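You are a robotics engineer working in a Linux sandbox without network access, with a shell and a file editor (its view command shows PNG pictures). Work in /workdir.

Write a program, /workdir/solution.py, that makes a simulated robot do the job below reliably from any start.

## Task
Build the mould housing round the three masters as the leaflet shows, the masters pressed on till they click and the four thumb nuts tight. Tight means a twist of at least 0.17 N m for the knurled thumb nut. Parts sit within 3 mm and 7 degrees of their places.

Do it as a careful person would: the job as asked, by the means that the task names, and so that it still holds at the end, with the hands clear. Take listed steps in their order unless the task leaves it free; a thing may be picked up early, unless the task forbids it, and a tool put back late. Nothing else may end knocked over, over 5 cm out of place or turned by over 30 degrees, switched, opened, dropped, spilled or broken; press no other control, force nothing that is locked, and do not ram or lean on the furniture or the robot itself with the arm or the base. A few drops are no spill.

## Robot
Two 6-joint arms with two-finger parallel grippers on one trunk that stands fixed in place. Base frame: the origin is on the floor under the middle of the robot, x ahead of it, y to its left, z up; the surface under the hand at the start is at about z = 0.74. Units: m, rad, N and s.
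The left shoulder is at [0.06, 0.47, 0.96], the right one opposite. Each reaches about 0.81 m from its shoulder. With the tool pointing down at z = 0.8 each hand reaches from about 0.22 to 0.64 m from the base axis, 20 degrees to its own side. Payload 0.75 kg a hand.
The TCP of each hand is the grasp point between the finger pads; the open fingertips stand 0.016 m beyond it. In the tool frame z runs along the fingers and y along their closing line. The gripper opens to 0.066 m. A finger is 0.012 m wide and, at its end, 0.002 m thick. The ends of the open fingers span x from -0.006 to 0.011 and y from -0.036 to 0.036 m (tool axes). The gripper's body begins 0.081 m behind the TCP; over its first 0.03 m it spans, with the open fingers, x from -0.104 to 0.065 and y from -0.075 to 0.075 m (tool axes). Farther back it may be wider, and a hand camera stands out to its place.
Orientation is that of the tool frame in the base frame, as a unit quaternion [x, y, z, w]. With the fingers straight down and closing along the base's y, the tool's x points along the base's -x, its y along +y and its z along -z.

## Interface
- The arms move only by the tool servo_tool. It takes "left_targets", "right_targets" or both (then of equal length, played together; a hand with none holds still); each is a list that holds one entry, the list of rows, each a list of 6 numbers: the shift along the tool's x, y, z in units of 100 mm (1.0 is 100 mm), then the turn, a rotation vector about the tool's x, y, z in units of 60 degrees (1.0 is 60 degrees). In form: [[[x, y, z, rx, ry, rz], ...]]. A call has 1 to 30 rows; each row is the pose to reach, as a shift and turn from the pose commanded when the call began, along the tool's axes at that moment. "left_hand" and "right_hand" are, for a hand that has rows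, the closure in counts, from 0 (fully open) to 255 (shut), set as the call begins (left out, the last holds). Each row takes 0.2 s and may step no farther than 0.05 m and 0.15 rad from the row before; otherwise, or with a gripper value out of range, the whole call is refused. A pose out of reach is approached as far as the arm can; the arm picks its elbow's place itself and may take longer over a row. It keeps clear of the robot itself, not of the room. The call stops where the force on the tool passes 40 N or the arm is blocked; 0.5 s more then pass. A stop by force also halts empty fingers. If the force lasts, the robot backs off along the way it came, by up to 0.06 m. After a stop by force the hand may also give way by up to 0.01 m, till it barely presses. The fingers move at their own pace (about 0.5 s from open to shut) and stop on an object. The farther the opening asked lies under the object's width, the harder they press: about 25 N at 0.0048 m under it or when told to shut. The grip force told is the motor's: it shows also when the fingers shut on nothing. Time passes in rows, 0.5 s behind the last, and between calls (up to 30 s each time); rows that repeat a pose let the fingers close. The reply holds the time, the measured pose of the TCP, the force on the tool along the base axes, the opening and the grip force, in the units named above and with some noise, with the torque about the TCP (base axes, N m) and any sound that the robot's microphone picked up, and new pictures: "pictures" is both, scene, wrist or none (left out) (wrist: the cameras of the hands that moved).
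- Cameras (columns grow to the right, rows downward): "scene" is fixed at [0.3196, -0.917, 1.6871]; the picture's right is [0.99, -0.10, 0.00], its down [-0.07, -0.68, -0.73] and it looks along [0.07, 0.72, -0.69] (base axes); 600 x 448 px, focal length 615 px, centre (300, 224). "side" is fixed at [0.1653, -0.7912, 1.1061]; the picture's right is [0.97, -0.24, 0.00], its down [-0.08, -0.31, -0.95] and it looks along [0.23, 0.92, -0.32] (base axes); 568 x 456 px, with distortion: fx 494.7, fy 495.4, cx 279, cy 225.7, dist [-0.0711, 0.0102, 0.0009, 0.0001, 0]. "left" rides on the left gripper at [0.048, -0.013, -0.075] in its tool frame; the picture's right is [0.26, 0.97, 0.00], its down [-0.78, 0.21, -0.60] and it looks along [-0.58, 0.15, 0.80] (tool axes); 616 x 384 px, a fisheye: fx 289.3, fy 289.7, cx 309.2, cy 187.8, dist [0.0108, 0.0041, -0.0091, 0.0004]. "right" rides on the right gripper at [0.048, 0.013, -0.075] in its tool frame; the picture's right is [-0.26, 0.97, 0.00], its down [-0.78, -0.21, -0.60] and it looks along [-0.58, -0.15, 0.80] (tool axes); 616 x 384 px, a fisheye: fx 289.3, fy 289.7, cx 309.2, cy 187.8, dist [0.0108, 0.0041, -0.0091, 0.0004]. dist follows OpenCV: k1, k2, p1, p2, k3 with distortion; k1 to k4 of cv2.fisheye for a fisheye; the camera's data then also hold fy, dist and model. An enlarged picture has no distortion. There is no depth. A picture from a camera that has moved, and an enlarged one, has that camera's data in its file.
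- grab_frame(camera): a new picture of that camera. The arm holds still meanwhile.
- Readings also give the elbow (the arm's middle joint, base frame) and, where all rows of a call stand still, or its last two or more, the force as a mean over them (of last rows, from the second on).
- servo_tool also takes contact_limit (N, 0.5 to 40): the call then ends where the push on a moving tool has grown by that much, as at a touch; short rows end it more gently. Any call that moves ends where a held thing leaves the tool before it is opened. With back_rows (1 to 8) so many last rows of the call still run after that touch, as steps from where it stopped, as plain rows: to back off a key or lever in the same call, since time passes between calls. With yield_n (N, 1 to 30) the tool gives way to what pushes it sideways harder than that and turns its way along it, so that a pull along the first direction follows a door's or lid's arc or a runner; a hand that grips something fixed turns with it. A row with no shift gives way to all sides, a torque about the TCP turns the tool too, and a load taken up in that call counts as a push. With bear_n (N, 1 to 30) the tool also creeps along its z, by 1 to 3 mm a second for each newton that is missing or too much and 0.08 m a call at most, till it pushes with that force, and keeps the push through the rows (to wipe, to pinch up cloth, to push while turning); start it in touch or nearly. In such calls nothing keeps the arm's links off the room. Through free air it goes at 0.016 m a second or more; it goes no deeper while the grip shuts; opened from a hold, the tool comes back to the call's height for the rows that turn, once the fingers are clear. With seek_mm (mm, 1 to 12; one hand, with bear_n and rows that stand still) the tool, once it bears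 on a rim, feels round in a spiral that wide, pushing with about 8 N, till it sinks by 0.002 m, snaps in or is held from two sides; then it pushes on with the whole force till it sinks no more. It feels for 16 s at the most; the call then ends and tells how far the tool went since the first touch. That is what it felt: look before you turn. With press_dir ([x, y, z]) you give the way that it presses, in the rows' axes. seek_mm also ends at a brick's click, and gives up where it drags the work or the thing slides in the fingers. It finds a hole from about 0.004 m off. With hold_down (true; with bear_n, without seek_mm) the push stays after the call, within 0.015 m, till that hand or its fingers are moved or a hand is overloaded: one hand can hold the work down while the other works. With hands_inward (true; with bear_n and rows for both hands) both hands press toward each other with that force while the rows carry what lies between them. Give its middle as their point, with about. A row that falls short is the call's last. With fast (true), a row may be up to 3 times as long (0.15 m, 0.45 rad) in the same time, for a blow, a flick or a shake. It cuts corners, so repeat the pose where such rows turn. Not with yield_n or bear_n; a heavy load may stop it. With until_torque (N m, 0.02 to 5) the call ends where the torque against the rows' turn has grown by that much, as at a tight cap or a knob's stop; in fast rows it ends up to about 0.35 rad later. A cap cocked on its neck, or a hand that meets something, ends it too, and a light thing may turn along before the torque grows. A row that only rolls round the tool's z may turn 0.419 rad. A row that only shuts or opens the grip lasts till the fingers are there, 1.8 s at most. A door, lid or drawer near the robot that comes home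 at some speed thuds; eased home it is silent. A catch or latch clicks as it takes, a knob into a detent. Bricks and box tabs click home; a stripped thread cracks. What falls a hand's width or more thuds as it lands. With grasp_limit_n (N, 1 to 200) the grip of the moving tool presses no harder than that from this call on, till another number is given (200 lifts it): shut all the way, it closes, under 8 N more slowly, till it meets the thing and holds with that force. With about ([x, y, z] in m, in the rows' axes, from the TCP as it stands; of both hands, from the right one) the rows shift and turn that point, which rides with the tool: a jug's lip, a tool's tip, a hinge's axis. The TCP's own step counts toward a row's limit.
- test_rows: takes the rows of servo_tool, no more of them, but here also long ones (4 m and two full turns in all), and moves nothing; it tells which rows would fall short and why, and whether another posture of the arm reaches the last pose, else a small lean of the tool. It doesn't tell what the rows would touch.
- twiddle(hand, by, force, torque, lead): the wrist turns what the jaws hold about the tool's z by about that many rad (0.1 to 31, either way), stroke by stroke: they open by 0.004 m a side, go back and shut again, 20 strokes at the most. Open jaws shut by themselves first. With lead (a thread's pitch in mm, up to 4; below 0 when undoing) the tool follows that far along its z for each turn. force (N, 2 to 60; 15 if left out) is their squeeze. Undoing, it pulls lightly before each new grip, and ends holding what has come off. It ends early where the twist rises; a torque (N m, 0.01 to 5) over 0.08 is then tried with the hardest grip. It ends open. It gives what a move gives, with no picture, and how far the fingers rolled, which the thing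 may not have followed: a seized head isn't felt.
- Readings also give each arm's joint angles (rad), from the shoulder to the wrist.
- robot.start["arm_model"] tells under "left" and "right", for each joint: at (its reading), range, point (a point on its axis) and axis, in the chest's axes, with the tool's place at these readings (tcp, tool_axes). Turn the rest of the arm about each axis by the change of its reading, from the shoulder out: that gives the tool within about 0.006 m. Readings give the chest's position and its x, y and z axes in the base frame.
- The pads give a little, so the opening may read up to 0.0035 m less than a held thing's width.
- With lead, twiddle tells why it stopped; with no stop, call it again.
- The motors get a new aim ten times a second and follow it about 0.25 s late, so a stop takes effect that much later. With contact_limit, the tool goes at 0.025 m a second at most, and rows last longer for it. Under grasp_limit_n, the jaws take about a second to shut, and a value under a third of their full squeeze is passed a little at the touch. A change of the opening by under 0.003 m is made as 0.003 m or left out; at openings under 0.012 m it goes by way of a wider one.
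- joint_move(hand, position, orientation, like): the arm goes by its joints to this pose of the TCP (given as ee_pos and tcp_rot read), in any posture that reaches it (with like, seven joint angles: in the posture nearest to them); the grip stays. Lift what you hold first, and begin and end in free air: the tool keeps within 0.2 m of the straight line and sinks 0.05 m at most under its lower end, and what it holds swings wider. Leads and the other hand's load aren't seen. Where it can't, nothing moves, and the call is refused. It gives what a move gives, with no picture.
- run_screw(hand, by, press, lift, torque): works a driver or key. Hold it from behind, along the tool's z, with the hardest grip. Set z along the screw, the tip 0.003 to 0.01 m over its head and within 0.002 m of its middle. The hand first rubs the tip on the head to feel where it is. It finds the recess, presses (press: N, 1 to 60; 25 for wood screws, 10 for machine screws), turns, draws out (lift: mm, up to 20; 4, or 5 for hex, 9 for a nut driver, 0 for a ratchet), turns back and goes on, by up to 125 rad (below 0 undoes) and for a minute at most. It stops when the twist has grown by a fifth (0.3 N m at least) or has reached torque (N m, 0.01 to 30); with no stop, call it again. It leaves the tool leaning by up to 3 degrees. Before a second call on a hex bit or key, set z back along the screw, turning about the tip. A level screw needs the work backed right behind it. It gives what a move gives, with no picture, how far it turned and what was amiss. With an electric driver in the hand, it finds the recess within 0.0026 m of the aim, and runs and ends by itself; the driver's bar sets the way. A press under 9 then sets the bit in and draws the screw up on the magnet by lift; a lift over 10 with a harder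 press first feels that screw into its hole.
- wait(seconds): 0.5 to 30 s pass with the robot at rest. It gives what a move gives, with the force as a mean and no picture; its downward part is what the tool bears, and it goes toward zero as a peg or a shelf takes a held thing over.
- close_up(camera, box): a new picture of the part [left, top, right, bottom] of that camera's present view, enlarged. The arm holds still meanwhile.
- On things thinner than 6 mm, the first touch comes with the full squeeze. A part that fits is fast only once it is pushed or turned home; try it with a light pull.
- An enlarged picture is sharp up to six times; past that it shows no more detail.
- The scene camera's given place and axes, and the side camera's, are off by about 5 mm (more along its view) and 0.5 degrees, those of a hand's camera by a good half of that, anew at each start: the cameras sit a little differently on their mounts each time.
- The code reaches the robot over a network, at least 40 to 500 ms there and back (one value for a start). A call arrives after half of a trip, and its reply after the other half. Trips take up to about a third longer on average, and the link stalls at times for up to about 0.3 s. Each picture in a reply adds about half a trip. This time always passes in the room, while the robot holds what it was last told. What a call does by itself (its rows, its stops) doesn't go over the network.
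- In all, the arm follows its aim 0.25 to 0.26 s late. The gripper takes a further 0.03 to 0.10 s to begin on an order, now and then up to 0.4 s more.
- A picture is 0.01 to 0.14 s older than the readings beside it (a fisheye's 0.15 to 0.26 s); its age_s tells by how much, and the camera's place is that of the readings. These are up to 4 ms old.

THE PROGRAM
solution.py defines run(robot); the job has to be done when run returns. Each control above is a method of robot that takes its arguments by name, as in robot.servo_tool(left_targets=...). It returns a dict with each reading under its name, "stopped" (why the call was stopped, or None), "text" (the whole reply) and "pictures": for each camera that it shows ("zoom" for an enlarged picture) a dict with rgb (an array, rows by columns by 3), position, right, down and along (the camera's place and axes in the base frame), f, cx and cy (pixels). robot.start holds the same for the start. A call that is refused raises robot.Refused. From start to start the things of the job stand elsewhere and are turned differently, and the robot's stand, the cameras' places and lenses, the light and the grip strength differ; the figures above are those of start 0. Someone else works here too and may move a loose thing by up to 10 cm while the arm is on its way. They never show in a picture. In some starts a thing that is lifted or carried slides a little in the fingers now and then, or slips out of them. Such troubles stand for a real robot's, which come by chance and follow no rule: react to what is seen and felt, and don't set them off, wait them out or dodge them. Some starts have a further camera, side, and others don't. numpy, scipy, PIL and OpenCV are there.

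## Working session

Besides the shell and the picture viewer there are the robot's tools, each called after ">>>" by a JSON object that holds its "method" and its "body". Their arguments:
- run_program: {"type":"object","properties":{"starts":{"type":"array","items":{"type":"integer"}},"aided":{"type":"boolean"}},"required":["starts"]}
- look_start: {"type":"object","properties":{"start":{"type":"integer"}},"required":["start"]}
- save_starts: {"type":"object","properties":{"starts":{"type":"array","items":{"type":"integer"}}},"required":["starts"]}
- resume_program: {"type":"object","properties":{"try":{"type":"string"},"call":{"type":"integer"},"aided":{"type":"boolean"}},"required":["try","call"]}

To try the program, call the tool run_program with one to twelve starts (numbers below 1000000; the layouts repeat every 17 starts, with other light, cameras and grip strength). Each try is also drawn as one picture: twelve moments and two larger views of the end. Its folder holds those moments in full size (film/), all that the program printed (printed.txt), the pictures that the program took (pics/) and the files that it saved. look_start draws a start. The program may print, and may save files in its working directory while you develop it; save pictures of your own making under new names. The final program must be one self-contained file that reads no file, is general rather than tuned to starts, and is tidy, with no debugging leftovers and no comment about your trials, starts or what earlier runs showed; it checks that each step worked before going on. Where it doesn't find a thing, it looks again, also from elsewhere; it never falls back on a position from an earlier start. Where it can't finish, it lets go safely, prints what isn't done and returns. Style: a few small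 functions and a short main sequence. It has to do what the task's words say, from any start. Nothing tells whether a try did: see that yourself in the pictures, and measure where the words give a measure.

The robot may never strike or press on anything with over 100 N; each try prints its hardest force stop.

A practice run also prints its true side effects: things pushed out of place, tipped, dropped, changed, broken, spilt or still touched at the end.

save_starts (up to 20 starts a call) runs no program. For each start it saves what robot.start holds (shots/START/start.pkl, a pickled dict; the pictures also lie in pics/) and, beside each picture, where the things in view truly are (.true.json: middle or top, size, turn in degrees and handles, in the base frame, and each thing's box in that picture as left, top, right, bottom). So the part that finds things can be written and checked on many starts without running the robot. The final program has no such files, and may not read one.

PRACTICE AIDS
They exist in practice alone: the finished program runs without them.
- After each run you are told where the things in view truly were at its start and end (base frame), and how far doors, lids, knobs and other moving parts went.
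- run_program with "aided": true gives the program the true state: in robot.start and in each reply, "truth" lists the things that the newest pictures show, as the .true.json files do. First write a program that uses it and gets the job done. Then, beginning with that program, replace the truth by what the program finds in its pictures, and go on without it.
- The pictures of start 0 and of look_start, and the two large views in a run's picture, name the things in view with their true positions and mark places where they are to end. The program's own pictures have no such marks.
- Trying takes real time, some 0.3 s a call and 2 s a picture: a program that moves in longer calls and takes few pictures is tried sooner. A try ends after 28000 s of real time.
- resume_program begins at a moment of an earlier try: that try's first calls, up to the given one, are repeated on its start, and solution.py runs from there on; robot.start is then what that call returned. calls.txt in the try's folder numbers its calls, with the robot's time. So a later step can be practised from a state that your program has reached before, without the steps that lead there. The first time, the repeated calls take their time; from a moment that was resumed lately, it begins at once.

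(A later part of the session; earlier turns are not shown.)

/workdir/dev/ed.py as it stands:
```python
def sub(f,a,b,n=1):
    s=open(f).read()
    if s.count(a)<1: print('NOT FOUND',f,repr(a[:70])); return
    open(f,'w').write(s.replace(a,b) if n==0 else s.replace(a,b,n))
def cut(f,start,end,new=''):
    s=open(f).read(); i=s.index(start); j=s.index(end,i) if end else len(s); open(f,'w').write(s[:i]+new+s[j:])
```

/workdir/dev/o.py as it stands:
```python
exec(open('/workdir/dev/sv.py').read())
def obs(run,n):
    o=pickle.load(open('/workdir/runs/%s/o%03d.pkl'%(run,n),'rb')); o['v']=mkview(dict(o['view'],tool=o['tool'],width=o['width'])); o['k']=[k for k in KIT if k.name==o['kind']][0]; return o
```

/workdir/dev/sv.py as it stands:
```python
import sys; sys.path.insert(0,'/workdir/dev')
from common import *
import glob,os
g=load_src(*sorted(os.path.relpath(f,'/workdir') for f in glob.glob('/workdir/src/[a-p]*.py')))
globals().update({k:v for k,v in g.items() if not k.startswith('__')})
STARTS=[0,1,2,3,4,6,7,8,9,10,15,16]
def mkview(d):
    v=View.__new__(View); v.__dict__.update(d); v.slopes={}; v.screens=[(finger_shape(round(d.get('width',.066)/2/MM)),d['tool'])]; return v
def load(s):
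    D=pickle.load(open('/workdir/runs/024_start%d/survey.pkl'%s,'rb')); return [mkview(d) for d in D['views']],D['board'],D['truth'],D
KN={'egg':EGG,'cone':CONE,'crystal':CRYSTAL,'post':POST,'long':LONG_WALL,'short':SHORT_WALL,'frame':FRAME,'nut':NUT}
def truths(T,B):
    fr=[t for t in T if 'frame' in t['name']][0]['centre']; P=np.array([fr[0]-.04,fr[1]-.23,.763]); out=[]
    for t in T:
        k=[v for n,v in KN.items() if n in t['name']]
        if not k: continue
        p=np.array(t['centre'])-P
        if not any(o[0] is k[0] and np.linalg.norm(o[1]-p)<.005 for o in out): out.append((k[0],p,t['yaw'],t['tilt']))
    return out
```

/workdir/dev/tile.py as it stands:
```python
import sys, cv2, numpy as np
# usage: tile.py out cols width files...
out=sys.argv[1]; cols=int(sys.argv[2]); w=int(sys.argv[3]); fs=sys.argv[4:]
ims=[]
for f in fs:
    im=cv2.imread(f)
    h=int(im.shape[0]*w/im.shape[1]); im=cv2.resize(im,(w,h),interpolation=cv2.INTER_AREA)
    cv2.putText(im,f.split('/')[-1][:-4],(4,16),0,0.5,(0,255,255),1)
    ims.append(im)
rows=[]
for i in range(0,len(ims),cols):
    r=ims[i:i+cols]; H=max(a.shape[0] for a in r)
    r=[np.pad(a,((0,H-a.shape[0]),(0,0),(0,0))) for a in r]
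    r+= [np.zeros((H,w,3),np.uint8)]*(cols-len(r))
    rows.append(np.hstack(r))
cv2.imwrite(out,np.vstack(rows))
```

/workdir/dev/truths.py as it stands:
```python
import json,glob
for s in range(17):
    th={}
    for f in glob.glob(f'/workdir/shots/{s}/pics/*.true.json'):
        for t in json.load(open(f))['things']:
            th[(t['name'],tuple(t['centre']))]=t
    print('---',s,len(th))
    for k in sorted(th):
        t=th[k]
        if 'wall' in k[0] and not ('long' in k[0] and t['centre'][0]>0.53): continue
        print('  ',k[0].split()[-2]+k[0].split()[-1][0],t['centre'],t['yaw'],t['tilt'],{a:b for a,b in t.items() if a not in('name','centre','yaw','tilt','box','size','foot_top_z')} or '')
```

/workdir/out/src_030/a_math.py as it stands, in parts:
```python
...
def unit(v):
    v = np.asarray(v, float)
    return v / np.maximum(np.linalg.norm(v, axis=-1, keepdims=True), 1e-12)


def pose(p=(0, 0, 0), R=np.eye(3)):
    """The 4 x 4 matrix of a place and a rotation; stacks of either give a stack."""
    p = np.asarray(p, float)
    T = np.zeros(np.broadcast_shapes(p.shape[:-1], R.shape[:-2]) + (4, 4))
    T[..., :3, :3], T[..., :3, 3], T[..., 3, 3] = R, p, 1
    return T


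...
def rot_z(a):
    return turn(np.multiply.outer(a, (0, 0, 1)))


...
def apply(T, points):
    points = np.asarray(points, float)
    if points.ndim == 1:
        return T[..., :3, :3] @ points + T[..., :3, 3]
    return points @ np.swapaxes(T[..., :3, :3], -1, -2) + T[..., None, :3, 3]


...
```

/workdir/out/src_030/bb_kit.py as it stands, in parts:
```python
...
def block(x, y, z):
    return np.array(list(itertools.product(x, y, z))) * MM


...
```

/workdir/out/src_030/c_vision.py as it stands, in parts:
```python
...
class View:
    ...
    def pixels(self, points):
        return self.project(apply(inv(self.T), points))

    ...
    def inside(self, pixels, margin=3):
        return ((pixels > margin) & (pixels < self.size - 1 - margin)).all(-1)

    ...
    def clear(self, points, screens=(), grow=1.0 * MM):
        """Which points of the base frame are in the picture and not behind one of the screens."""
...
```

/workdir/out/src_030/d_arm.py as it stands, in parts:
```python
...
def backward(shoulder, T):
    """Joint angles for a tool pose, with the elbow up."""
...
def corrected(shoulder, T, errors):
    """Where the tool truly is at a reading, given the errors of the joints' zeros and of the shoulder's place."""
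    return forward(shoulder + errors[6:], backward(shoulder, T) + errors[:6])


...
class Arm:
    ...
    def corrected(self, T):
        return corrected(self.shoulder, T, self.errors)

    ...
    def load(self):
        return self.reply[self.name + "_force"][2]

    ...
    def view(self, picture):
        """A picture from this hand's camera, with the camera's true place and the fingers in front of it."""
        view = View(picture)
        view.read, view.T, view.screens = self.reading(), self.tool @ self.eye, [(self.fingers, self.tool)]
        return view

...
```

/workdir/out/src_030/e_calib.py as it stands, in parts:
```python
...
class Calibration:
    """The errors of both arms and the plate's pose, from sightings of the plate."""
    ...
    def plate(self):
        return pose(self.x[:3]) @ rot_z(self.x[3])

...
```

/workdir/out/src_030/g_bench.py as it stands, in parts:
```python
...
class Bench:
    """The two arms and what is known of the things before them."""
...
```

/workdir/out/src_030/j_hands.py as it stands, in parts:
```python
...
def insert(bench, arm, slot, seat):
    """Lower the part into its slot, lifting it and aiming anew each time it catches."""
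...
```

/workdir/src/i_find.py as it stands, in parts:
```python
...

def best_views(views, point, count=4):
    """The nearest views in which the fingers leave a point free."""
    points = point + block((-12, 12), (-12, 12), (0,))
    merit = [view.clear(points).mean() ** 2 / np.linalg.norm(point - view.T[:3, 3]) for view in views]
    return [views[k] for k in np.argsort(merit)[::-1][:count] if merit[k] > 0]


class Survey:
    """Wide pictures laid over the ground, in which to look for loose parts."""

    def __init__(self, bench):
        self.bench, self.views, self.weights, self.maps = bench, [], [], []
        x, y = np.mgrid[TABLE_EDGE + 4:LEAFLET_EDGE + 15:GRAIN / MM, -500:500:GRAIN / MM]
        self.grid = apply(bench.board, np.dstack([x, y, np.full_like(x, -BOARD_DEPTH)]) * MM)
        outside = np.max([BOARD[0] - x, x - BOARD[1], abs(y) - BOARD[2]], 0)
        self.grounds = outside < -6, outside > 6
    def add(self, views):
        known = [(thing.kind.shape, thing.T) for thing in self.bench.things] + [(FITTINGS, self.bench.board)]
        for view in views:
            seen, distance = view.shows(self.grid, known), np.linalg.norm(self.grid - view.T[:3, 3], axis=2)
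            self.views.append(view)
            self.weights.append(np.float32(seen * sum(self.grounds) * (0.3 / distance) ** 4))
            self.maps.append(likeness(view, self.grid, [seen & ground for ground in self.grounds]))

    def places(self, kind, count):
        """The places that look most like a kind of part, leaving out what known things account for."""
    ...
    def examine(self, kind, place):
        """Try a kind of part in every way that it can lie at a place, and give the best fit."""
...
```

View /workdir/out/t.jpg

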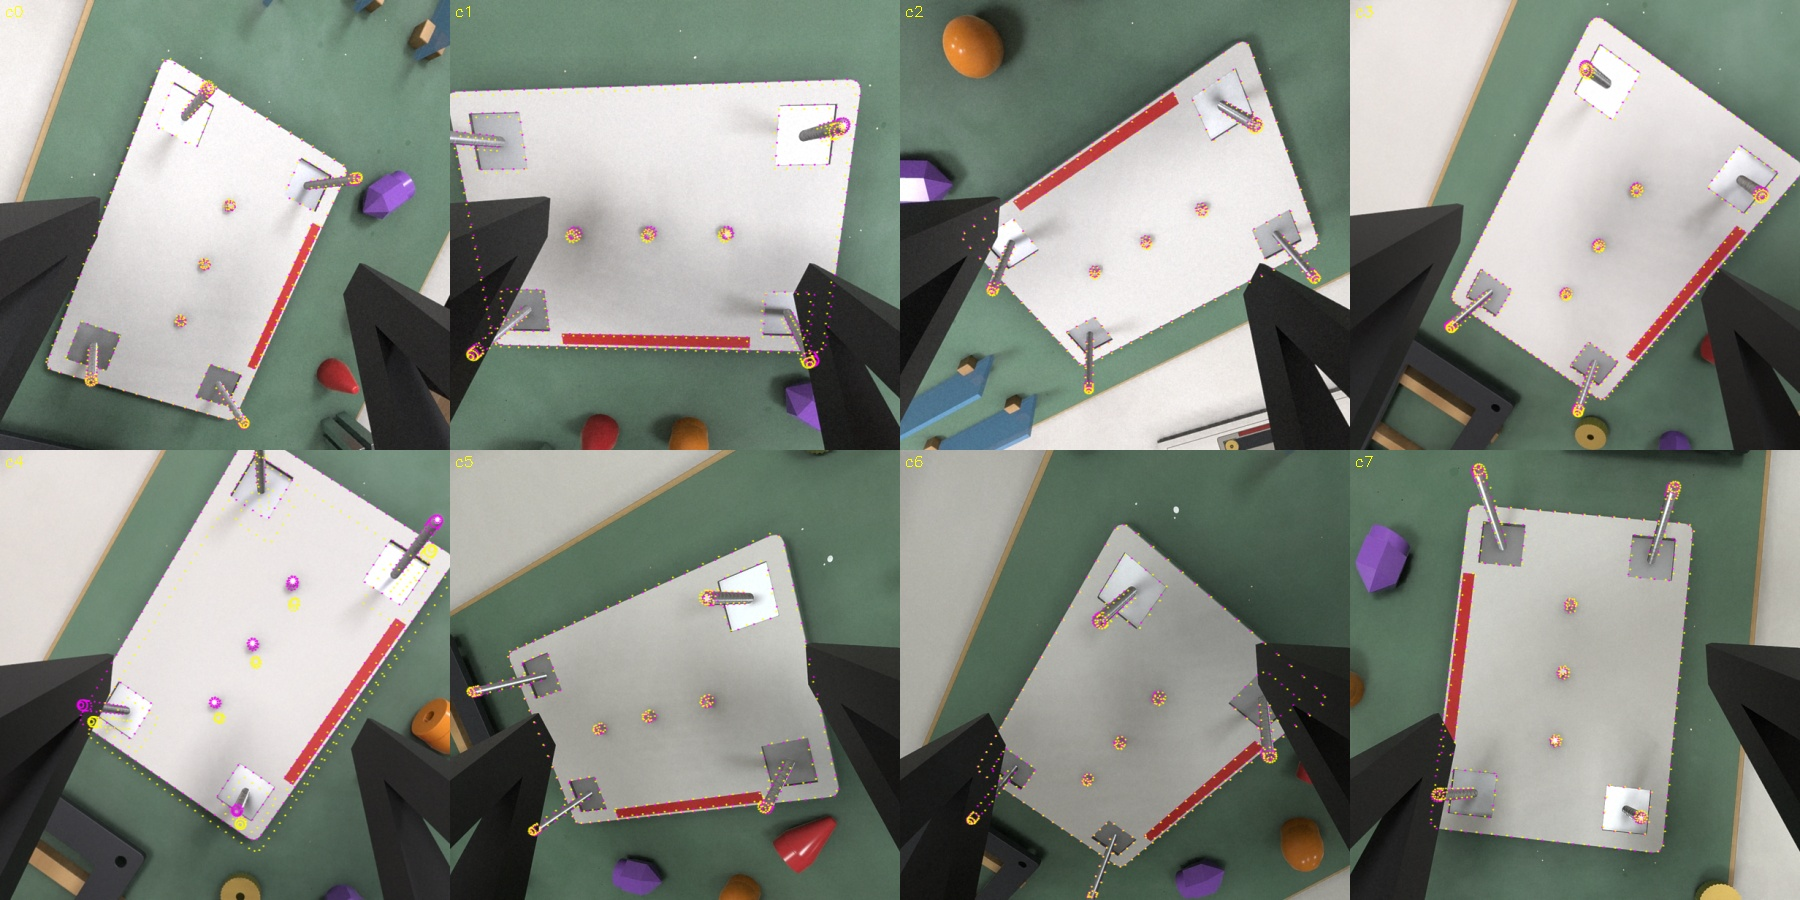

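```bash
cd /workdir; cat > /tmp/a.py <<'E'
exec(open('/workdir/dev/t_cal2.py').read().split('for s in map')[0])
np.set_printoptions(precision=2,suppress=True,linewidth=200)
for s,k in ((45,0),(40,0),(37,1)):
    run='030_start%d'%s; S=pickle.load(open('runs/%s/state0.pkl'%run,'rb')); X,eyes,sg=S['cal']; side=(1,-1)[k]
    e=X[4+15*k:19+15*k]; sh=np.array([.06,.47*side,.96]); plate=pose(X[:3])@rot_z(X[3]); print(s)
    for read,seen,w in sg[k]:
        q=backward(sh,read); true=plate@inv(seen)@inv(Calibration.eye(eyes[k],e)); d=backward(sh+e[6:9],true)-q-e[:6]
        print('  q',q,'res deg',d/DEG,'tcp',read[:3,3],'err',(true[:3,3]-corrected(sh,read,e[:9])[:3,3])*1000)
E
python3 /tmp/a.py; head -22 runs/030_start45/calls.txt | tr '\n' ';'
```

```text
45
  q [-0.91  1.    0.42  0.23  1.54 -2.76] res deg [ 0.08 -1.81  3.56 -0.18 -1.95 -0.41] tcp [0.47 0.01 0.92] err [-0.88  1.39 -0.05]
  q [-0.79  0.41  1.59  0.04  0.63 -2.68] res deg [ 0.03 -0.11  1.35 -0.03 -0.2   0.17] tcp [0.45 0.08 0.91] err [-4.18  4.61 -7.53]
  q [-0.37  0.64  1.33 -0.88  1.06 -1.82] res deg [-0.06  0.03 -0.1   0.14 -0.14 -0.13] tcp [0.52 0.15 0.91] err [ 0.51 -0.31 -0.02]
  q [-0.86  0.64  1.09  0.    1.38 -0.62] res deg [ 0.09  0.01 -0.14 -0.24  0.02  0.15] tcp [0.41 0.07 0.91] err [ 0.34 -0.39  0.71]
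  q [-0.43  0.39  1.84 -1.02  0.88 -0.04] res deg [-0.13 -0.03 -0.35  0.71  0.16 -0.77] tcp [0.42 0.16 0.89] err [ 0.1  -0.58  0.93]
  q [-1.1   0.4   1.85  1.04  0.87  0.54] res deg [ 0.07 -0.05 -0.01 -0.15 -0.05  0.24] tcp [0.38 0.12 0.88] err [0.23 0.19 0.21]
  q [-0.8   0.8   0.82  0.21  1.35  2.55] res deg [-0.09 -0.08  0.05  0.29 -0.11 -0.19] tcp [0.5  0.08 0.92] err [ 0.18 -0.25  0.79]
  q [-0.64  0.39  1.65 -0.11  0.58  2.81] res deg [-0.03  0.02 -0.13  0.28 -0.05 -0.22] tcp [0.48 0.14 0.91] err [ 0.77 -0.28  0.76]
40
  q [-0.89  0.5   1.33  0.03  0.78 -2.66] res deg [ 0.02 -0.04 -0.03 -0.05  0.04 -0.04] tcp [0.43 0.01 0.95] err [ 0.05 -0.03  0.62]
  q [-1.18  0.91  0.71  0.51  1.33 -2.5 ] res deg [ 0.04  0.17 -0.47 -0.18  0.24  0.19] tcp [ 0.38 -0.06  0.91] err [ 0.16 -0.44  0.49]
  q [-0.63  0.88  0.68 -0.47  1.35 -2.34] res deg [-0.26 -0.7   1.01  0.41 -0.79  0.09] tcp [0.51 0.04 0.94] err [-1.02 -0.8   1.34]
  q [-0.55  0.44  1.66 -0.94  0.93 -0.19] res deg [-0.06  0.1  -0.18  0.23  0.09 -0.16] tcp [0.42 0.1  0.91] err [ 0.03 -0.29 -0.3 ]
  q [-0.89  0.71  0.92  0.01  1.5  -0.04] res deg [-0.01  0.18 -0.48  0.1   0.34 -0.02] tcp [0.4  0.05 0.93] err [ 0.53 -0.27  0.83]
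  q [-1.17  0.45  1.67  0.96  0.94  0.69] res deg [ 0.15 -0.14  0.23 -0.01 -0.27  0.01] tcp [0.37 0.07 0.91] err [ 0.54  0.91 -0.27]
  q [-0.7   0.41  1.59 -0.12  0.63  2.33] res deg [-0.1  -0.03  0.02  0.2  -0.02 -0.17] tcp [0.47 0.11 0.91] err [-0.36 -0.39  0.19]
  q [-0.91  1.03  0.48  0.22  1.48  2.56] res deg [-0.04 -0.4   1.01 -0.   -0.32 -0.16] tcp [0.47 0.01 0.89] err [-1.18  0.87 -1.27]
37
  q [ 0.71  0.7   1.12  0.09  0.81 -2.27] res deg [ 0.08  0.22 -0.49 -0.2   0.27  0.09] tcp [ 0.53 -0.05  0.91] err [0.55 0.98 0.41]
  q [ 1.11  1.    0.59 -0.74  1.26 -2.21] res deg [-0.04 -0.91  1.67 -0.07 -0.76  0.71] tcp [0.46 0.05 0.92] err [-0.49 -1.14  0.42]
  q [ 0.71  1.01  0.47  0.03  1.4  -1.69] res deg [ 0.08 -0.74  1.45 -0.11 -0.7   0.44] tcp [ 0.54 -0.05  0.9 ] err [-1.23 -0.34  0.06]
  q [ 1.1   0.71  1.24 -0.86  1.   -0.9 ] res deg [-0.09 -0.11  0.16  0.09 -0.14 -0.01] tcp [ 0.44 -0.01  0.9 ] err [ 0.29 -0.65 -0.07]
  q [ 0.87  0.7   1.07 -0.01  1.1   0.03] res deg [ 0.04  0.07 -0.12 -0.14  0.1   0.  ] tcp [ 0.44 -0.02  0.9 ] err [ 0.11  0.06 -0.07]
  q [0.56 1.03 0.55 0.74 1.28 1.7 ] res deg [ 0.12  0.44 -0.99 -0.37  0.34  0.63] tcp [ 0.54 -0.02  0.92] err [0.41 0.99 0.15]
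  q [ 0.92  0.81  0.86 -0.05  0.95  2.19] res deg [ 0.03  0.1  -0.28  0.01  0.24 -0.01] tcp [0.46 0.05 0.92] err [-0.07  0.31  0.32]
  q [ 0.87  0.58  1.4  -0.06  0.39  2.69] res deg [-0.02  0.    0.03  0.2  -0.03 -0.36] tcp [0.47 0.01 0.92] err [-0.15 -0.03 -0.24]
1 4.7 s servo_tool;2 5.7 s joint_move;3 7.5 s servo_tool;4 7.9 s grab_frame;5 13.6 s servo_tool;6 13.9 s close_up;7 16.1 s servo_tool;8 16.4 s close_up;9 19.3 s servo_tool;10 19.7 s close_up;11 24.6 s servo_tool;12 25.0 s close_up;13 28.2 s servo_tool;14 28.6 s close_up;15 32.5 s servo_tool;16 36.2 s servo_tool;17 36.4 s close_up;18 40.4 s servo_tool;19 40.8 s close_up;20 42.9 s servo_tool;21 43.3 s close_up;22 50.8 s servo_tool;
```

```bash
cd /workdir; cat dev/t_find.py; ls runs/030_start50/*.pkl runs/030_start42/survey*; cat > /tmp/a.py <<'E'
exec(open('/workdir/dev/o.py').read())
np.set_printoptions(precision=2,suppress=True,linewidth=200)
for n in (24,26):
    o=obs('030_start42',n); T=o['tool']; S=pickle.load(open('runs/030_start42/state2.pkl','rb')); sh=np.array([.06,.47,.96])
    print('tool',T[:3,3],'axes x',T[:3,0],'y',T[:3,1],'z',T[:3,2],'q',backward(sh,T),'thing',o['T'][:3,3])
    G=pose(o['T'][:3,3]-apply(T,PINCH))@T; print(' goal q',backward(sh,G),'wrist',apply(G,(0,0,-HAND)),'palm low',apply(G,PALM.corners)[apply(G,PALM.corners)[:,2].argsort()[:4]])
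E
python3 /tmp/a.py
```

```text
exec(open('/workdir/dev/sv.py').read())
import time,types,functools
def bench_for(B):
    b=Bench.__new__(Bench); b.board=b.plate=B; b.things=[]; b.arms=[]; b.blind=False; return b
_acc=Survey.accept; REJ=[]
def acc(self,kind,fit,*a):
    r=_acc(self,kind,fit,*a); (REJ if not r else ACC).append(round(float(fit.support),2))
    if not r and VERB: print('   rej',kind.name,(inv(self.bench.board)@fit.T)[:3,3]*1000,fit.support)
    return r
VERB=os.environ.get('V')
Survey.accept=acc
for s in map(int,sys.argv[1:]):
    V,B,T,D=load(s); t0=time.time(); b=bench_for(B); S=Survey(b); S.add(V); TR=truths(T,B); REJ=[]; ACC=[]
    for kind,T0 in HOMES: S.accept(kind,S.fit(kind,B@T0),FAIR_MATCH)
    for kind in KIT: S.search(kind,[],lambda p:(print('   again',kind.name,apply(inv(B),p)*1000),[])[1])
    print('== start',s,'time %.1f'%(time.time()-t0),'min acc',min(ACC),'rej',REJ)
    for kind,p,yaw,tl in TR:
        c=min([t for t in b.things if t.kind is kind],key=lambda t:np.linalg.norm((inv(B)@t.T)[:3,3]-p)); q=inv(B)@c.T
        tilt=np.degrees(np.arccos(np.clip(abs(q[2,2]) if kind.flips==2 else q[2,2],-1,1))); d=(q[:3,3]-p)*1000
        if np.linalg.norm(d)>3 or abs(tilt-tl)>3 or tl not in (0,90,105,108): print('  %-10s at %s tilt %d: err %s tilt %.0f'%(kind.name,np.round(p*1000),tl,d.round(1),tilt))
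runs/030_start42/survey1475.pkl
runs/030_start42/survey1542.pkl
runs/030_start42/survey342.pkl
runs/030_start42/survey389.pkl
runs/030_start42/survey69.pkl
runs/030_start50/o001.pkl
runs/030_start50/o002.pkl
runs/030_start50/o003.pkl
runs/030_start50/o004.pkl
runs/030_start50/o005.pkl
runs/030_start50/o006.pkl
runs/030_start50/o007.pkl
runs/030_start50/o009.pkl
runs/030_start50/o010.pkl
runs/030_start50/o011.pkl
runs/030_start50/o013.pkl
runs/030_start50/o014.pkl
runs/030_start50/o015.pkl
runs/030_start50/o017.pkl
runs/030_start50/o018.pkl
runs/030_start50/o020.pkl
runs/030_start50/o022.pkl
runs/030_start50/o024.pkl
runs/030_start50/o026.pkl
runs/030_start50/state0.pkl
runs/030_start50/state1.pkl
runs/030_start50/state2.pkl
runs/030_start50/survey252.pkl
runs/030_start50/survey351.pkl
runs/030_start50/survey386.pkl
runs/030_start50/survey421.pkl
runs/030_start50/survey456.pkl
runs/030_start50/survey94.pkl
tool [0.36 0.07 0.8 ] axes x [-0.72 -0.42  0.55] y [-0.34  0.91  0.25] z [-0.6 -0.  -0.8] q [-0.75  1.08  0.79 -0.43  1.76 -1.16] thing [0.37 0.08 0.76]
 goal q [-0.73  1.19  0.68 -0.42  1.77 -1.14] wrist [0.5  0.08 0.93] palm low [[0.52 0.1  0.78]
 [0.54 0.11 0.78]
 [0.5  0.14 0.79]
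 [0.46 0.02 0.79]]
tool [0.6  0.13 0.79] axes x [-0.85 -0.24 -0.47] y [-0.13  0.96 -0.25] z [ 0.51 -0.15 -0.84] q [-0.63  0.89  1.17  0.34  0.57 -1.07] thing [0.61 0.12 0.75]
 goal q [-0.62  0.95  1.14  0.35  0.54 -1.09] wrist [0.5  0.16 0.94] palm low [[0.52 0.15 0.8 ]
 [0.53 0.21 0.8 ]
 [0.5  0.15 0.8 ]
 [0.52 0.1  0.81]]
```

```bash
cd /workdir; cat >> dev/o.py <<'E'
def bench_for(B,P=None):
    b=Bench.__new__(Bench); b.board=B; b.plate=B if P is None else P; b.things=[]; b.arms=[]; b.blind=False; return b
def survey(f):
    D=pickle.load(open('/workdir/runs/'+f,'rb')); b=bench_for(D['board'],D['plate']); S=Survey(b); S.add([mkview(d) for d in D['views']]); return b,S,D
def rel(B,T):
    R=inv(B)@T; return np.r_[R[:3,3]*1000,np.arccos(np.clip(R[2,2],-1,1))/DEG,np.arctan2(*(R[1::-1,2] if abs(R[2,2])<.9 else R[1::-1,0]))/DEG]
E
cat > /tmp/a.py <<'E'
exec(open('/workdir/dev/o.py').read())
np.set_printoptions(precision=1,suppress=True,linewidth=200)
for f in ('94','252','351'):
    b,S,D=survey('030_start50/survey%s.pkl'%f); T=[T for n,T,_ in D['things'] if n=='cone'][0]; print(f,len(S.views),rel(b.board,T),'%.2f'%S.fit(CONE,T).support)
    e=S.examine(CONE,T[:3,3]); print('   examine',rel(b.board,e.T),'%.2f'%e.support)
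E
python3 /tmp/a.py; grep -h 'cone' runs/030_start50/log.txt | head -8 | cut -c1-400
```

```text
94 24 [-95.6 -86.9   6.    0.   -1. ] 0.73
   examine [-95.6 -86.9   6.    0.   -1. ] 0.74
252 15 [-101.   -88.9    6.     0.     2.4] 0.36
   examine [-95.9 -93.9  -3.2 109.  -54.7] 0.67
351 12 [-100.9  -88.3    6.     0.     0.6] 0.48
   examine [-96.  -93.1  -3.2 109.  -54.5] 0.77
[94 175]    short wall [-85, -225, 10, 0, 0]; short wall [-30, -225, 10, 0, 0]; long wall [25, -225, 10, 0, 0]; long wall [80, -225, 10, 0, 0]; frame [38, 231, 3, 0, 0]; egg [-136, -20, 5, 0, -2]; crystal [-136, 98, 6, 0, 60]; cone [-96, -87, 6, 0, -1]; nut [-175, -21, -5, 0, 2]; nut [32, -352, -11, 90, -109]; nut [-108, -367, -17, 0, 119]; nut [95, 39, -6, 0, 1]; post [-108, 175, 12, 0, 28]; post
[252 398]    short wall [-85, -225, 10, 0, 0]; short wall [-30, -225, 10, 0, 0]; long wall [25, -225, 10, 0, 0]; long wall [80, -225, 10, 0, 0]; frame [38, 231, 3, 0, 0]; cone [-101, -89, 6, 0, 2]; nut [-174, -19, -6, 0, 2]; nut [32, -352, -11, 90, -111]; nut [-108, -367, -17, 0, 117]; nut [-155, 305, -5, 0, 89]; post [-107, 177, 12, 0, 29]; post [-136, 392, -11, 90, 88]; post [-147, 236, 12, 0, 1
[315 467] === slot 2 cone
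[315 467]  plan cone [-101.  -89.    6.    0.    2.]  cost 2.7 left angle 30 w 24 cpu 46
[318 474]    18 cone  fit [-97.7 -87.4   5.9   0.7   2.2] sup 0.12 111 change [ 3.4  1.4 -0.1  0.7 -0.2 -0.1]
[318 474] TROUBLE sight_lying:1589 < pick:1641 < carry:2003 < seat:2022 < fill:2039 < persist:2085 the cone is not where it was
[351 538]    short wall [-85, -225, 10, 0, 0]; short wall [-30, -225, 10, 0, 0]; long wall [25, -225, 10, 0, 0]; long wall [80, -225, 10, 0, 0]; frame [38, 230, 3, 0, 0]; cone [-101, -88, 6, 0, 1]; nut [-174, -19, -6, 0, 3]; nut [32, -352, -11, 90, -112]; nut [-108, -367, -17, 0, 115]; nut [-155, 305, -5, 0, 90]; post [-108, 176, 12, 0, 28]; post [-136, 393, -11, 90, 87]; post [-147, 236, 12, 0, 1
[351 538]  plan cone [-101.  -88.    6.    0.    1.]  cost 2.7 left angle 30 w 24 cpu 50
```

```bash
cd /workdir; lg(){ awk -F'[][ ]' -v a=$2 -v b=$3 '$2>=a&&$2<=b' runs/030_start$1/log.txt | cut -c1-${4:-150}; }; lg 50 94 212 | grep -v '; \|press'; python3 dev/tile.py out/t.jpg 4 400 runs/030_start50/s00{1,2,3,4,5,6,7,8}.jpg
```

```text
[94 175] plate [571.4  93.  762.4   0.    0.    0.2] res 0.70
[94 175] === slot 0 egg
[94 175]  plan nut [95. 39. -6.  0.  1.]  cost 7.5 left angle 30 w 25 cpu 34
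[98 197]    1 nut  fit [95.3 39.7 -3.9  0.3 15.7] sup 0.43 60 change [ 0.2  0.6  1.6 -0.3  0.  15. ]
[114 213]    2 nut held fit [ 95.1  40.   30.6   0.8 135.5] sup 0.39 52 change [ 0.3 -0.2  1.4  0.2  0.2 -0. ]
[116 217]    3 nut held fit [-154.7  305.3   12.3    1.5   89.7] sup 0.73 52 change [ 0.2 -0.  -0.2 -0.1 -1.3  0. ]
[127 228]    4 nut  fit [-155.2  304.5   -3.3    0.8   89.8] sup 0.70 66 change [-0.1  0.2  2.2 -0.4 -0.7  0. ]
[127 228]  plan egg [-136.  -20.    5.    0.   -2.]  cost 1.2 left angle 15 w 25 cpu 34
[130 235]    5 egg  fit [-133.6  -22.1    4.     0.4   -3.5] sup 0.72 84 change [ 2.  -2.1 -1.   0.2  0.4 -1.7]
[145 249]    6 egg held fit [-135.3  -20.    34.8    2.1  -48.3] sup 0.70 53 change [ 0.3  0.5  0.  -0.4  0.9  0. ]
[145 249]    seat left lean 16 [ 0.  40.  17.5]
[147 252]    7 egg held fit [  0.9  42.8  41.9   1.2 -30. ] sup 0.61 54 change [ 0.9  0.2 -1.  -0.4  1.2  0. ]
[148 252]    8 plate [-0.1  0.1 -0.   0.   0.1] sup 0.57 244
[161 265]     gate h 4.9 stray 0.24 load 0.9 w 24.2
[174 276]     end h -2.3 stray 2.53 load 6.0 w 24.2
[187 289]    9 egg  fit [ -0.5  40.8  17.4   0.2 -30. ] sup 0.39 84 change [-0.6  0.4 -0.1 -0.2 -0.2 -0.1]
[189 291]    10 egg  fit [ -1.   40.5  17.1   1.9 -30. ] sup 0.49 84 change [-0.3 -0.5 -0.3  0.5 -1.7 -0. ]
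[204 305]     heard: snap
[210 312] === slot 1 crystal
[210 312]  plan crystal [-136.   98.    6.    0.   60.]  cost 1.6 left angle 15 w 22 cpu 35
[212 316]    11 crystal  fit [-133.5   99.7    6.     0.1   58.9] sup 0.01 150 change [ 2.5 -1.1  0.   0.1  0.1 -0.7]
[212 316] TROUBLE sight_lying:1589 < pick:1641 < carry:2003 < seat:2022 < fill:2039 < persist:2085 the crystal is not where it was
```

View /workdir/out/t.jpg

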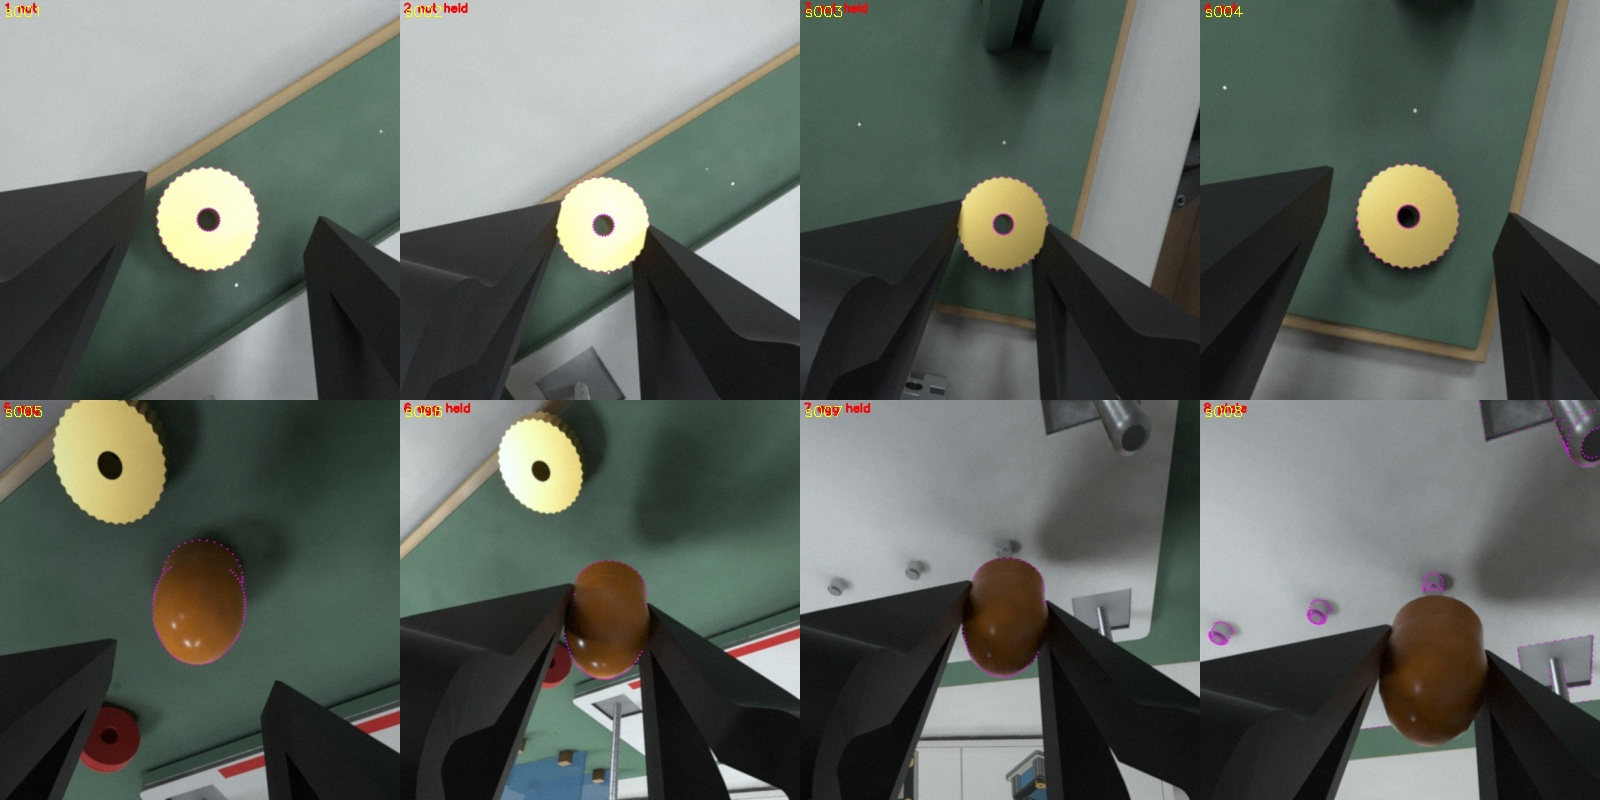

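```bash
cd /workdir; python3 dev/truths.py 2>/dev/null | grep -A22 '^16\|start 16' | grep -i cone | head -3; cat > /tmp/a.py <<'E'
exec(open('/workdir/dev/o.py').read())
D=pickle.load(open('/workdir/runs/030_start50/survey94.pkl','rb')); T=[T for n,T,_ in D['things'] if n=='cone'][0]; fs=[]
for k,d in enumerate(D['views']):
    v=mkview(d); p=v.pixels(T[:3,3])
    if v.inside(p,10):
        c=cv2.getRectSubPix(v.rgb[...,::-1].copy(),(80,80),tuple(map(float,p))); f='out/v%02d.png'%k; cv2.imwrite(f,cv2.resize(c,(200,200))); fs.append(f)
os.system('python3 dev/tile.py out/t.jpg 8 180 '+' '.join(fs))
E
python3 /tmp/a.py
```

```text
(no output)
```

View /workdir/out/t.jpg

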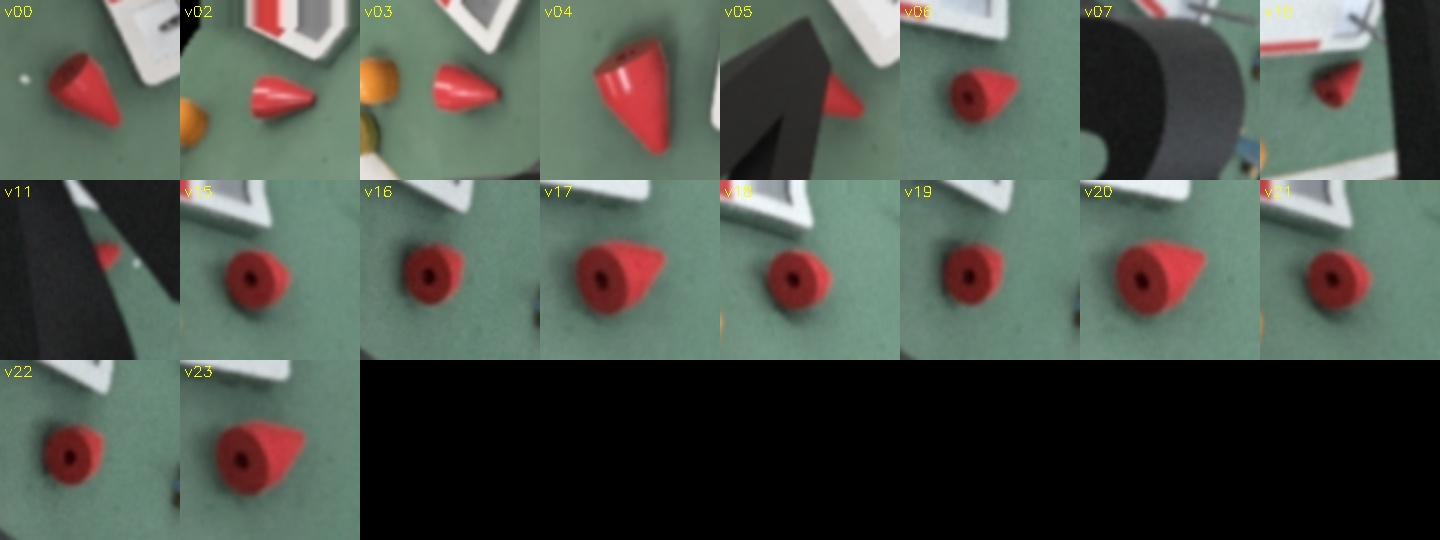

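```bash
cd /workdir; python3 - <<'E'
import sys; sys.path.insert(0,'dev')
from ed import *
cut('src/i_find.py','def best_views','class Survey','''def best_views(views, point, count=4):
    """Near views, from different sides, in which the fingers leave a point free."""
    points, chosen = point + block((-12, 12), (-12, 12), (0,)), []
    sights = np.array([view.T[:3, 3] - point for view in views])
    merit = np.array([view.clear(points).mean() ** 2 for view in views]) / np.linalg.norm(sights, axis=1)
    while len(chosen) < count and merit.max() > 0:
        chosen.append(views[merit.argmax()])
        merit *= np.minimum(np.linalg.norm(unit(sights) - unit(sights[merit.argmax()]), axis=1) / 0.4, 1)
    return chosen


''')
E
cat > /tmp/a.py <<'E'
exec(open('/workdir/dev/o.py').read())
np.set_printoptions(precision=1,suppress=True,linewidth=200)
D=pickle.load(open('/workdir/runs/030_start50/survey94.pkl','rb')); V=[mkview(d) for d in D['views']]
for n in (12,15,24):
    b=bench_for(D['board']); S=Survey(b); S.add(V[:n])
    for p in list(S.places(CONE,3))+[apply(b.board,np.array([-96,-93,-12])*MM)]:
        e=S.examine(CONE,p); print(n,apply(inv(b.board),p)*1000,[V.index(v) for v in best_views(S.views,p)],'examine',rel(b.board,e.T),'%.2f'%e.support)
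E
python3 /tmp/a.py
```

```text
12 [-95. -88. -12.] [4, 0, 6, 3] examine [-92.5 -91.8  -3.2 109.  -62.8] 0.68
12 [ -83. -110.  -12.] [4, 0, 6, 3] examine [-92.5 -91.8  -3.2 109.  -62.8] 0.68
12 [-107.  -66.  -12.] [4, 0, 6, 3] examine [-95.6 -86.9   6.    0.   -1.4] 0.49
12 [-96. -93. -12.] [4, 0, 6, 3] examine [-92.5 -91.8  -3.2 109.  -62.8] 0.68
15 [-95. -88. -12.] [4, 0, 6, 14] examine [-92.5 -91.8  -3.2 109.  -62.8] 0.68
15 [ -83. -110.  -12.] [4, 0, 6, 3] examine [-92.5 -91.8  -3.2 109.  -62.8] 0.68
15 [-107.  -66.  -12.] [4, 0, 6, 12] examine [-95.6 -86.9   6.    0.   -1.4] 0.49
15 [-96. -93. -12.] [4, 0, 6, 14] examine [-92.5 -91.8  -3.2 109.  -62.8] 0.68
24 [-95. -90. -12.] [4, 20, 0, 14] examine [-92.7 -91.8  -3.2 109.  -62.2] 0.65
24 [ -83. -112.  -12.] [4, 20, 0, 3] examine [-92.7 -91.8  -3.2 109.  -62.2] 0.65
24 [-107.  -68.  -12.] [20, 4, 0, 19] examine [-95.8 -86.8   6.    0.    0.6] 0.47
24 [-96. -93. -12.] [4, 20, 0, 14] examine [-92.7 -91.8  -3.2 109.  -62.2] 0.65
```

```bash
cd /workdir; cat dev/t_seq.py dev/t_fake.py | cut -c1-260
```

```text
exec(open('/workdir/dev/sv.py').read())
import time
L=pickle.load(open('/workdir/out/layouts.pkl','rb')); K={k.name:k for k in KIT}
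class R: start=pickle.load(open('/workdir/shots/5/start.pkl','rb'))
def mkbench(s):
    b=Bench(R); B=pose(np.round((L[s][0][:3,3]-(.47,.04,.763))/.05)*.05+(.47,.04,.763)); b.board=b.plate=B; b.blind=False; b.things=[Thing(K[n],B@inv(L[s][0])@T) for n,T in L[s][1]]
    for a in b.arms: a.reply=dict(a.reply)
    return b
def rel(bench,T):
    R=inv(bench.board)@T; return np.r_[R[:3,3]*1000,np.arccos(np.clip(R[2,2],-1,1))/DEG,np.arctan2(*(R[1::-1,2] if abs(R[2,2])<.9 else R[1::-1,0]))/DEG].round().astype(int).tolist()
OUT=[]
def pick(b,a,t,skew,l,n): a.held=t; a.hold=inv(t.kind.grasps[n]); a.reply[a.name+'_width']=t.kind.widths[n]-.0015; OUT.append(a.name[0]+'%.0f'%(np.arccos(-t.kind.grasps[n][2,2])/DEG)+'*'*int(t.kind.risks[n]>0)+'~'*int(skew!=0))
def put_down(b,a,T): a.held.T=settled(b,a.held.kind,T); a.held=None; OUT.append('.')
def hand_over(b,a,T,l,n): t=a.held; a.held=None; OUT.append('>'); pick(b,b.other(a),t,0,l,n); return b.other(a)
def insert(b,a,slot,T): a.held.T=b.plate@T; a.held=None
def debug_plan(t,c,*a): OUT.append(' %s(%.0f)'%(t.kind.name[:4],c)+(str(rel(B_[0],t.T)) if c==np.inf else ''))
B_=[0]
g.update(pick=pick,put_down=put_down,hand_over=hand_over,insert=insert,debug_plan=debug_plan,debug_move=lambda *a:0)
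def sim(b,slot):
    OUT.clear(); B_[0]=b; fetch_early(b)
    ts=loose(b,slot.kind); t=ts[0] if len(ts)==1 else min(ts,key=lambda t:Plan(b,t,slot).first_grasp()[0])
    try: carry(b,t,slot)
    except Trouble as e: OUT.append(' FAIL '+str(e))
    for a in b.arms: a.held=None
    t.T=b.plate@slot.T; t.slot=slot; slot.thing=t
    return ''.join(OUT)
if __name__=='__main__':
  for s in (map(int,sys.argv[1:]) if sys.argv[1:] else sorted(L)):
    b=mkbench(s); t0=time.time(); print(s,' |'.join(sim(b,slot) for slot in b.slots),'%.0fs'%(time.time()-t0),flush=True)
"""kinematic fake robot: catches Python errors and estimates sim time"""
__name__='x'
exec(open('/workdir/dev/sv.py').read())
import time
L=pickle.load(open('/workdir/out/layouts.pkl','rb')); K={k.name:k for k in KIT}
class Fake:
    class Refused(Exception): pass
    def __init__(s):
        s.start=pickle.load(open('/workdir/shots/5/start.pkl','rb')); s.r={k:v for k,v in s.start.items() if k!='pictures'}; s.r['text']=''; s.r['stopped']=None; s.t=0; s.n=0; s.grip={}
        s.T={n:pose(s.r[n+'_ee_pos'],Rotation.from_quat(s.r[n+'_tcp_rot']).as_matrix()) for n in('left','right')}
    def out(s):
        for n in s.T:
            T=s.T[n]; a=s.b.arms[n=='right']; q=backward(a.shoulder,T); reach=np.hypot(*(T[:3,3]-HAND*T[:3,2]-a.shoulder)[:2]); T=forward(a.shoulder,q-(WEIGHT[0]+reach*WEIGHT[1]))
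            s.r[n+'_force']=[0,0,0]
            if s.r[n+'_width']<.001 and s.pressing:
                lo=s.b.plate[2,3]+FRAME_TOP+.004-apply(T,FINGERTIP)[2]
                if lo>0: T=shift(z=lo)@T; s.r[n+'_force']=[0,0,22]
            s.r[n+'_ee_pos']=T[:3,3]; s.r[n+'_tcp_rot']=Rotation.from_matrix(T[:3,:3]).as_quat(); s.r[n+'_moment']=[0,0,.11+np.clip((s.slot.turned/DEG-2150)*.002,0,.3)+np.random.randn()*.02]
        s.n+=1; s.r['text']='heard: snap'; return dict(s.r)
    def servo_tool(s,fast=False,**kw):
        for n in s.T:
            if n+'_targets' in kw:
                rows=np.array(kw[n+'_targets'][0])*np.repeat([.1,np.pi/3],3); P=np.r_[[np.eye(4)],from_vector(rows)]; d,a=gap(P[:-1],P[1:])
                assert len(rows)<=30 and d.max()<.05*(1+2*fast) and a.max()<.15*(1+2*fast),(d,a); assert (np.linalg.norm(np.diff(rows[:,3:],axis=0),axis=1)<1).all(),'wrap'
                s.T[n]=s.T[n]@P[-1]; s.t+=.2*len(rows)+.8
            if n+'_hand' in kw: s.r[n+'_width']=max(.066*(1-kw[n+'_hand']/255),s.grip.get(n,0))
        return s.out()
    def joint_move(s,hand,position,orientation,like): s.T[hand]=pose(position,Rotation.from_quat(orientation).as_matrix()); return s.out()
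for name in 'fit step plate turn wrench stock plan move trouble'.split(): g['debug_'+name]=lambda *a:0
_pick,_close,_hd,_lg,_tight=pick,close_on,hold_down,let_go,Strokes.tighten
def close_on(arm,thing,like,number): arm.robot.grip[arm.name]=thing.kind.widths[number]-.0015; _close(arm,thing,like,number); arm.robot.grip[arm.name]=0
def hold_down(b,arm,sweep): b.robot.pressing=True; return _hd(b,arm,sweep)
def tighten(s):
    r=s.arm.robot; r.grip[s.arm.name]=.0221; t=r.t; _tight(s); r.grip[s.arm.name]=0; r.pressing=False; print('   nut',s.arm.name,'span %.0f pace %.0f turned %.0f time %.0f'%(s.span/DEG,s.pace/DEG,s.slot.turned/DEG,r.t-t))
Strokes.tighten=tighten
_unv=unveiling
def unveiling(arm,T,p): U=_unv(arm,T,p); print('   unveil %.0f'%(gap(T,U)[0]*1000),end=''); return U
_sink=Approach.sink
Approach.sink=lambda s,level,step=3*MM:_sink(s,max(level,0),step)
g.update(sight=lambda *a,**k:True,look_at_slot=lambda *a:0,close_on=close_on,hold_down=hold_down,unveiling=unveiling)
for s in map(int,sys.argv[1:]):
    r=Fake(); b=r.b=Bench(r); r.pressing=False; B=pose(np.round((L[s][0][:3,3]-(.47,.04,.763))/.05)*.05+(.47,.04,.763)); b.board=b.plate=B; b.blind=False; b.things=[Thing(K[n],B@inv(L[s][0])@T) for n,T in L[s][1]]
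    if s==1: t=[t for t in b.things if t.kind is SHORT_WALL][0]; t.T=b.board@shift(-.12,-.05,-.01)@rot_y(np.pi/2)
    r.slot=b.slots[0]; b.things,keep=[],b.things; free_hands(b); b.things=keep
    for k,slot in enumerate(b.slots):
        r.slot=slot
        try: fill(b,slot)
        except Trouble as e: print(s,k,'TROUBLE',e); raise
        if k in(11,15): print(s,'slot',k,'calls',r.n,'time %.0f'%r.t,flush=True)
    free_hands(b)
```

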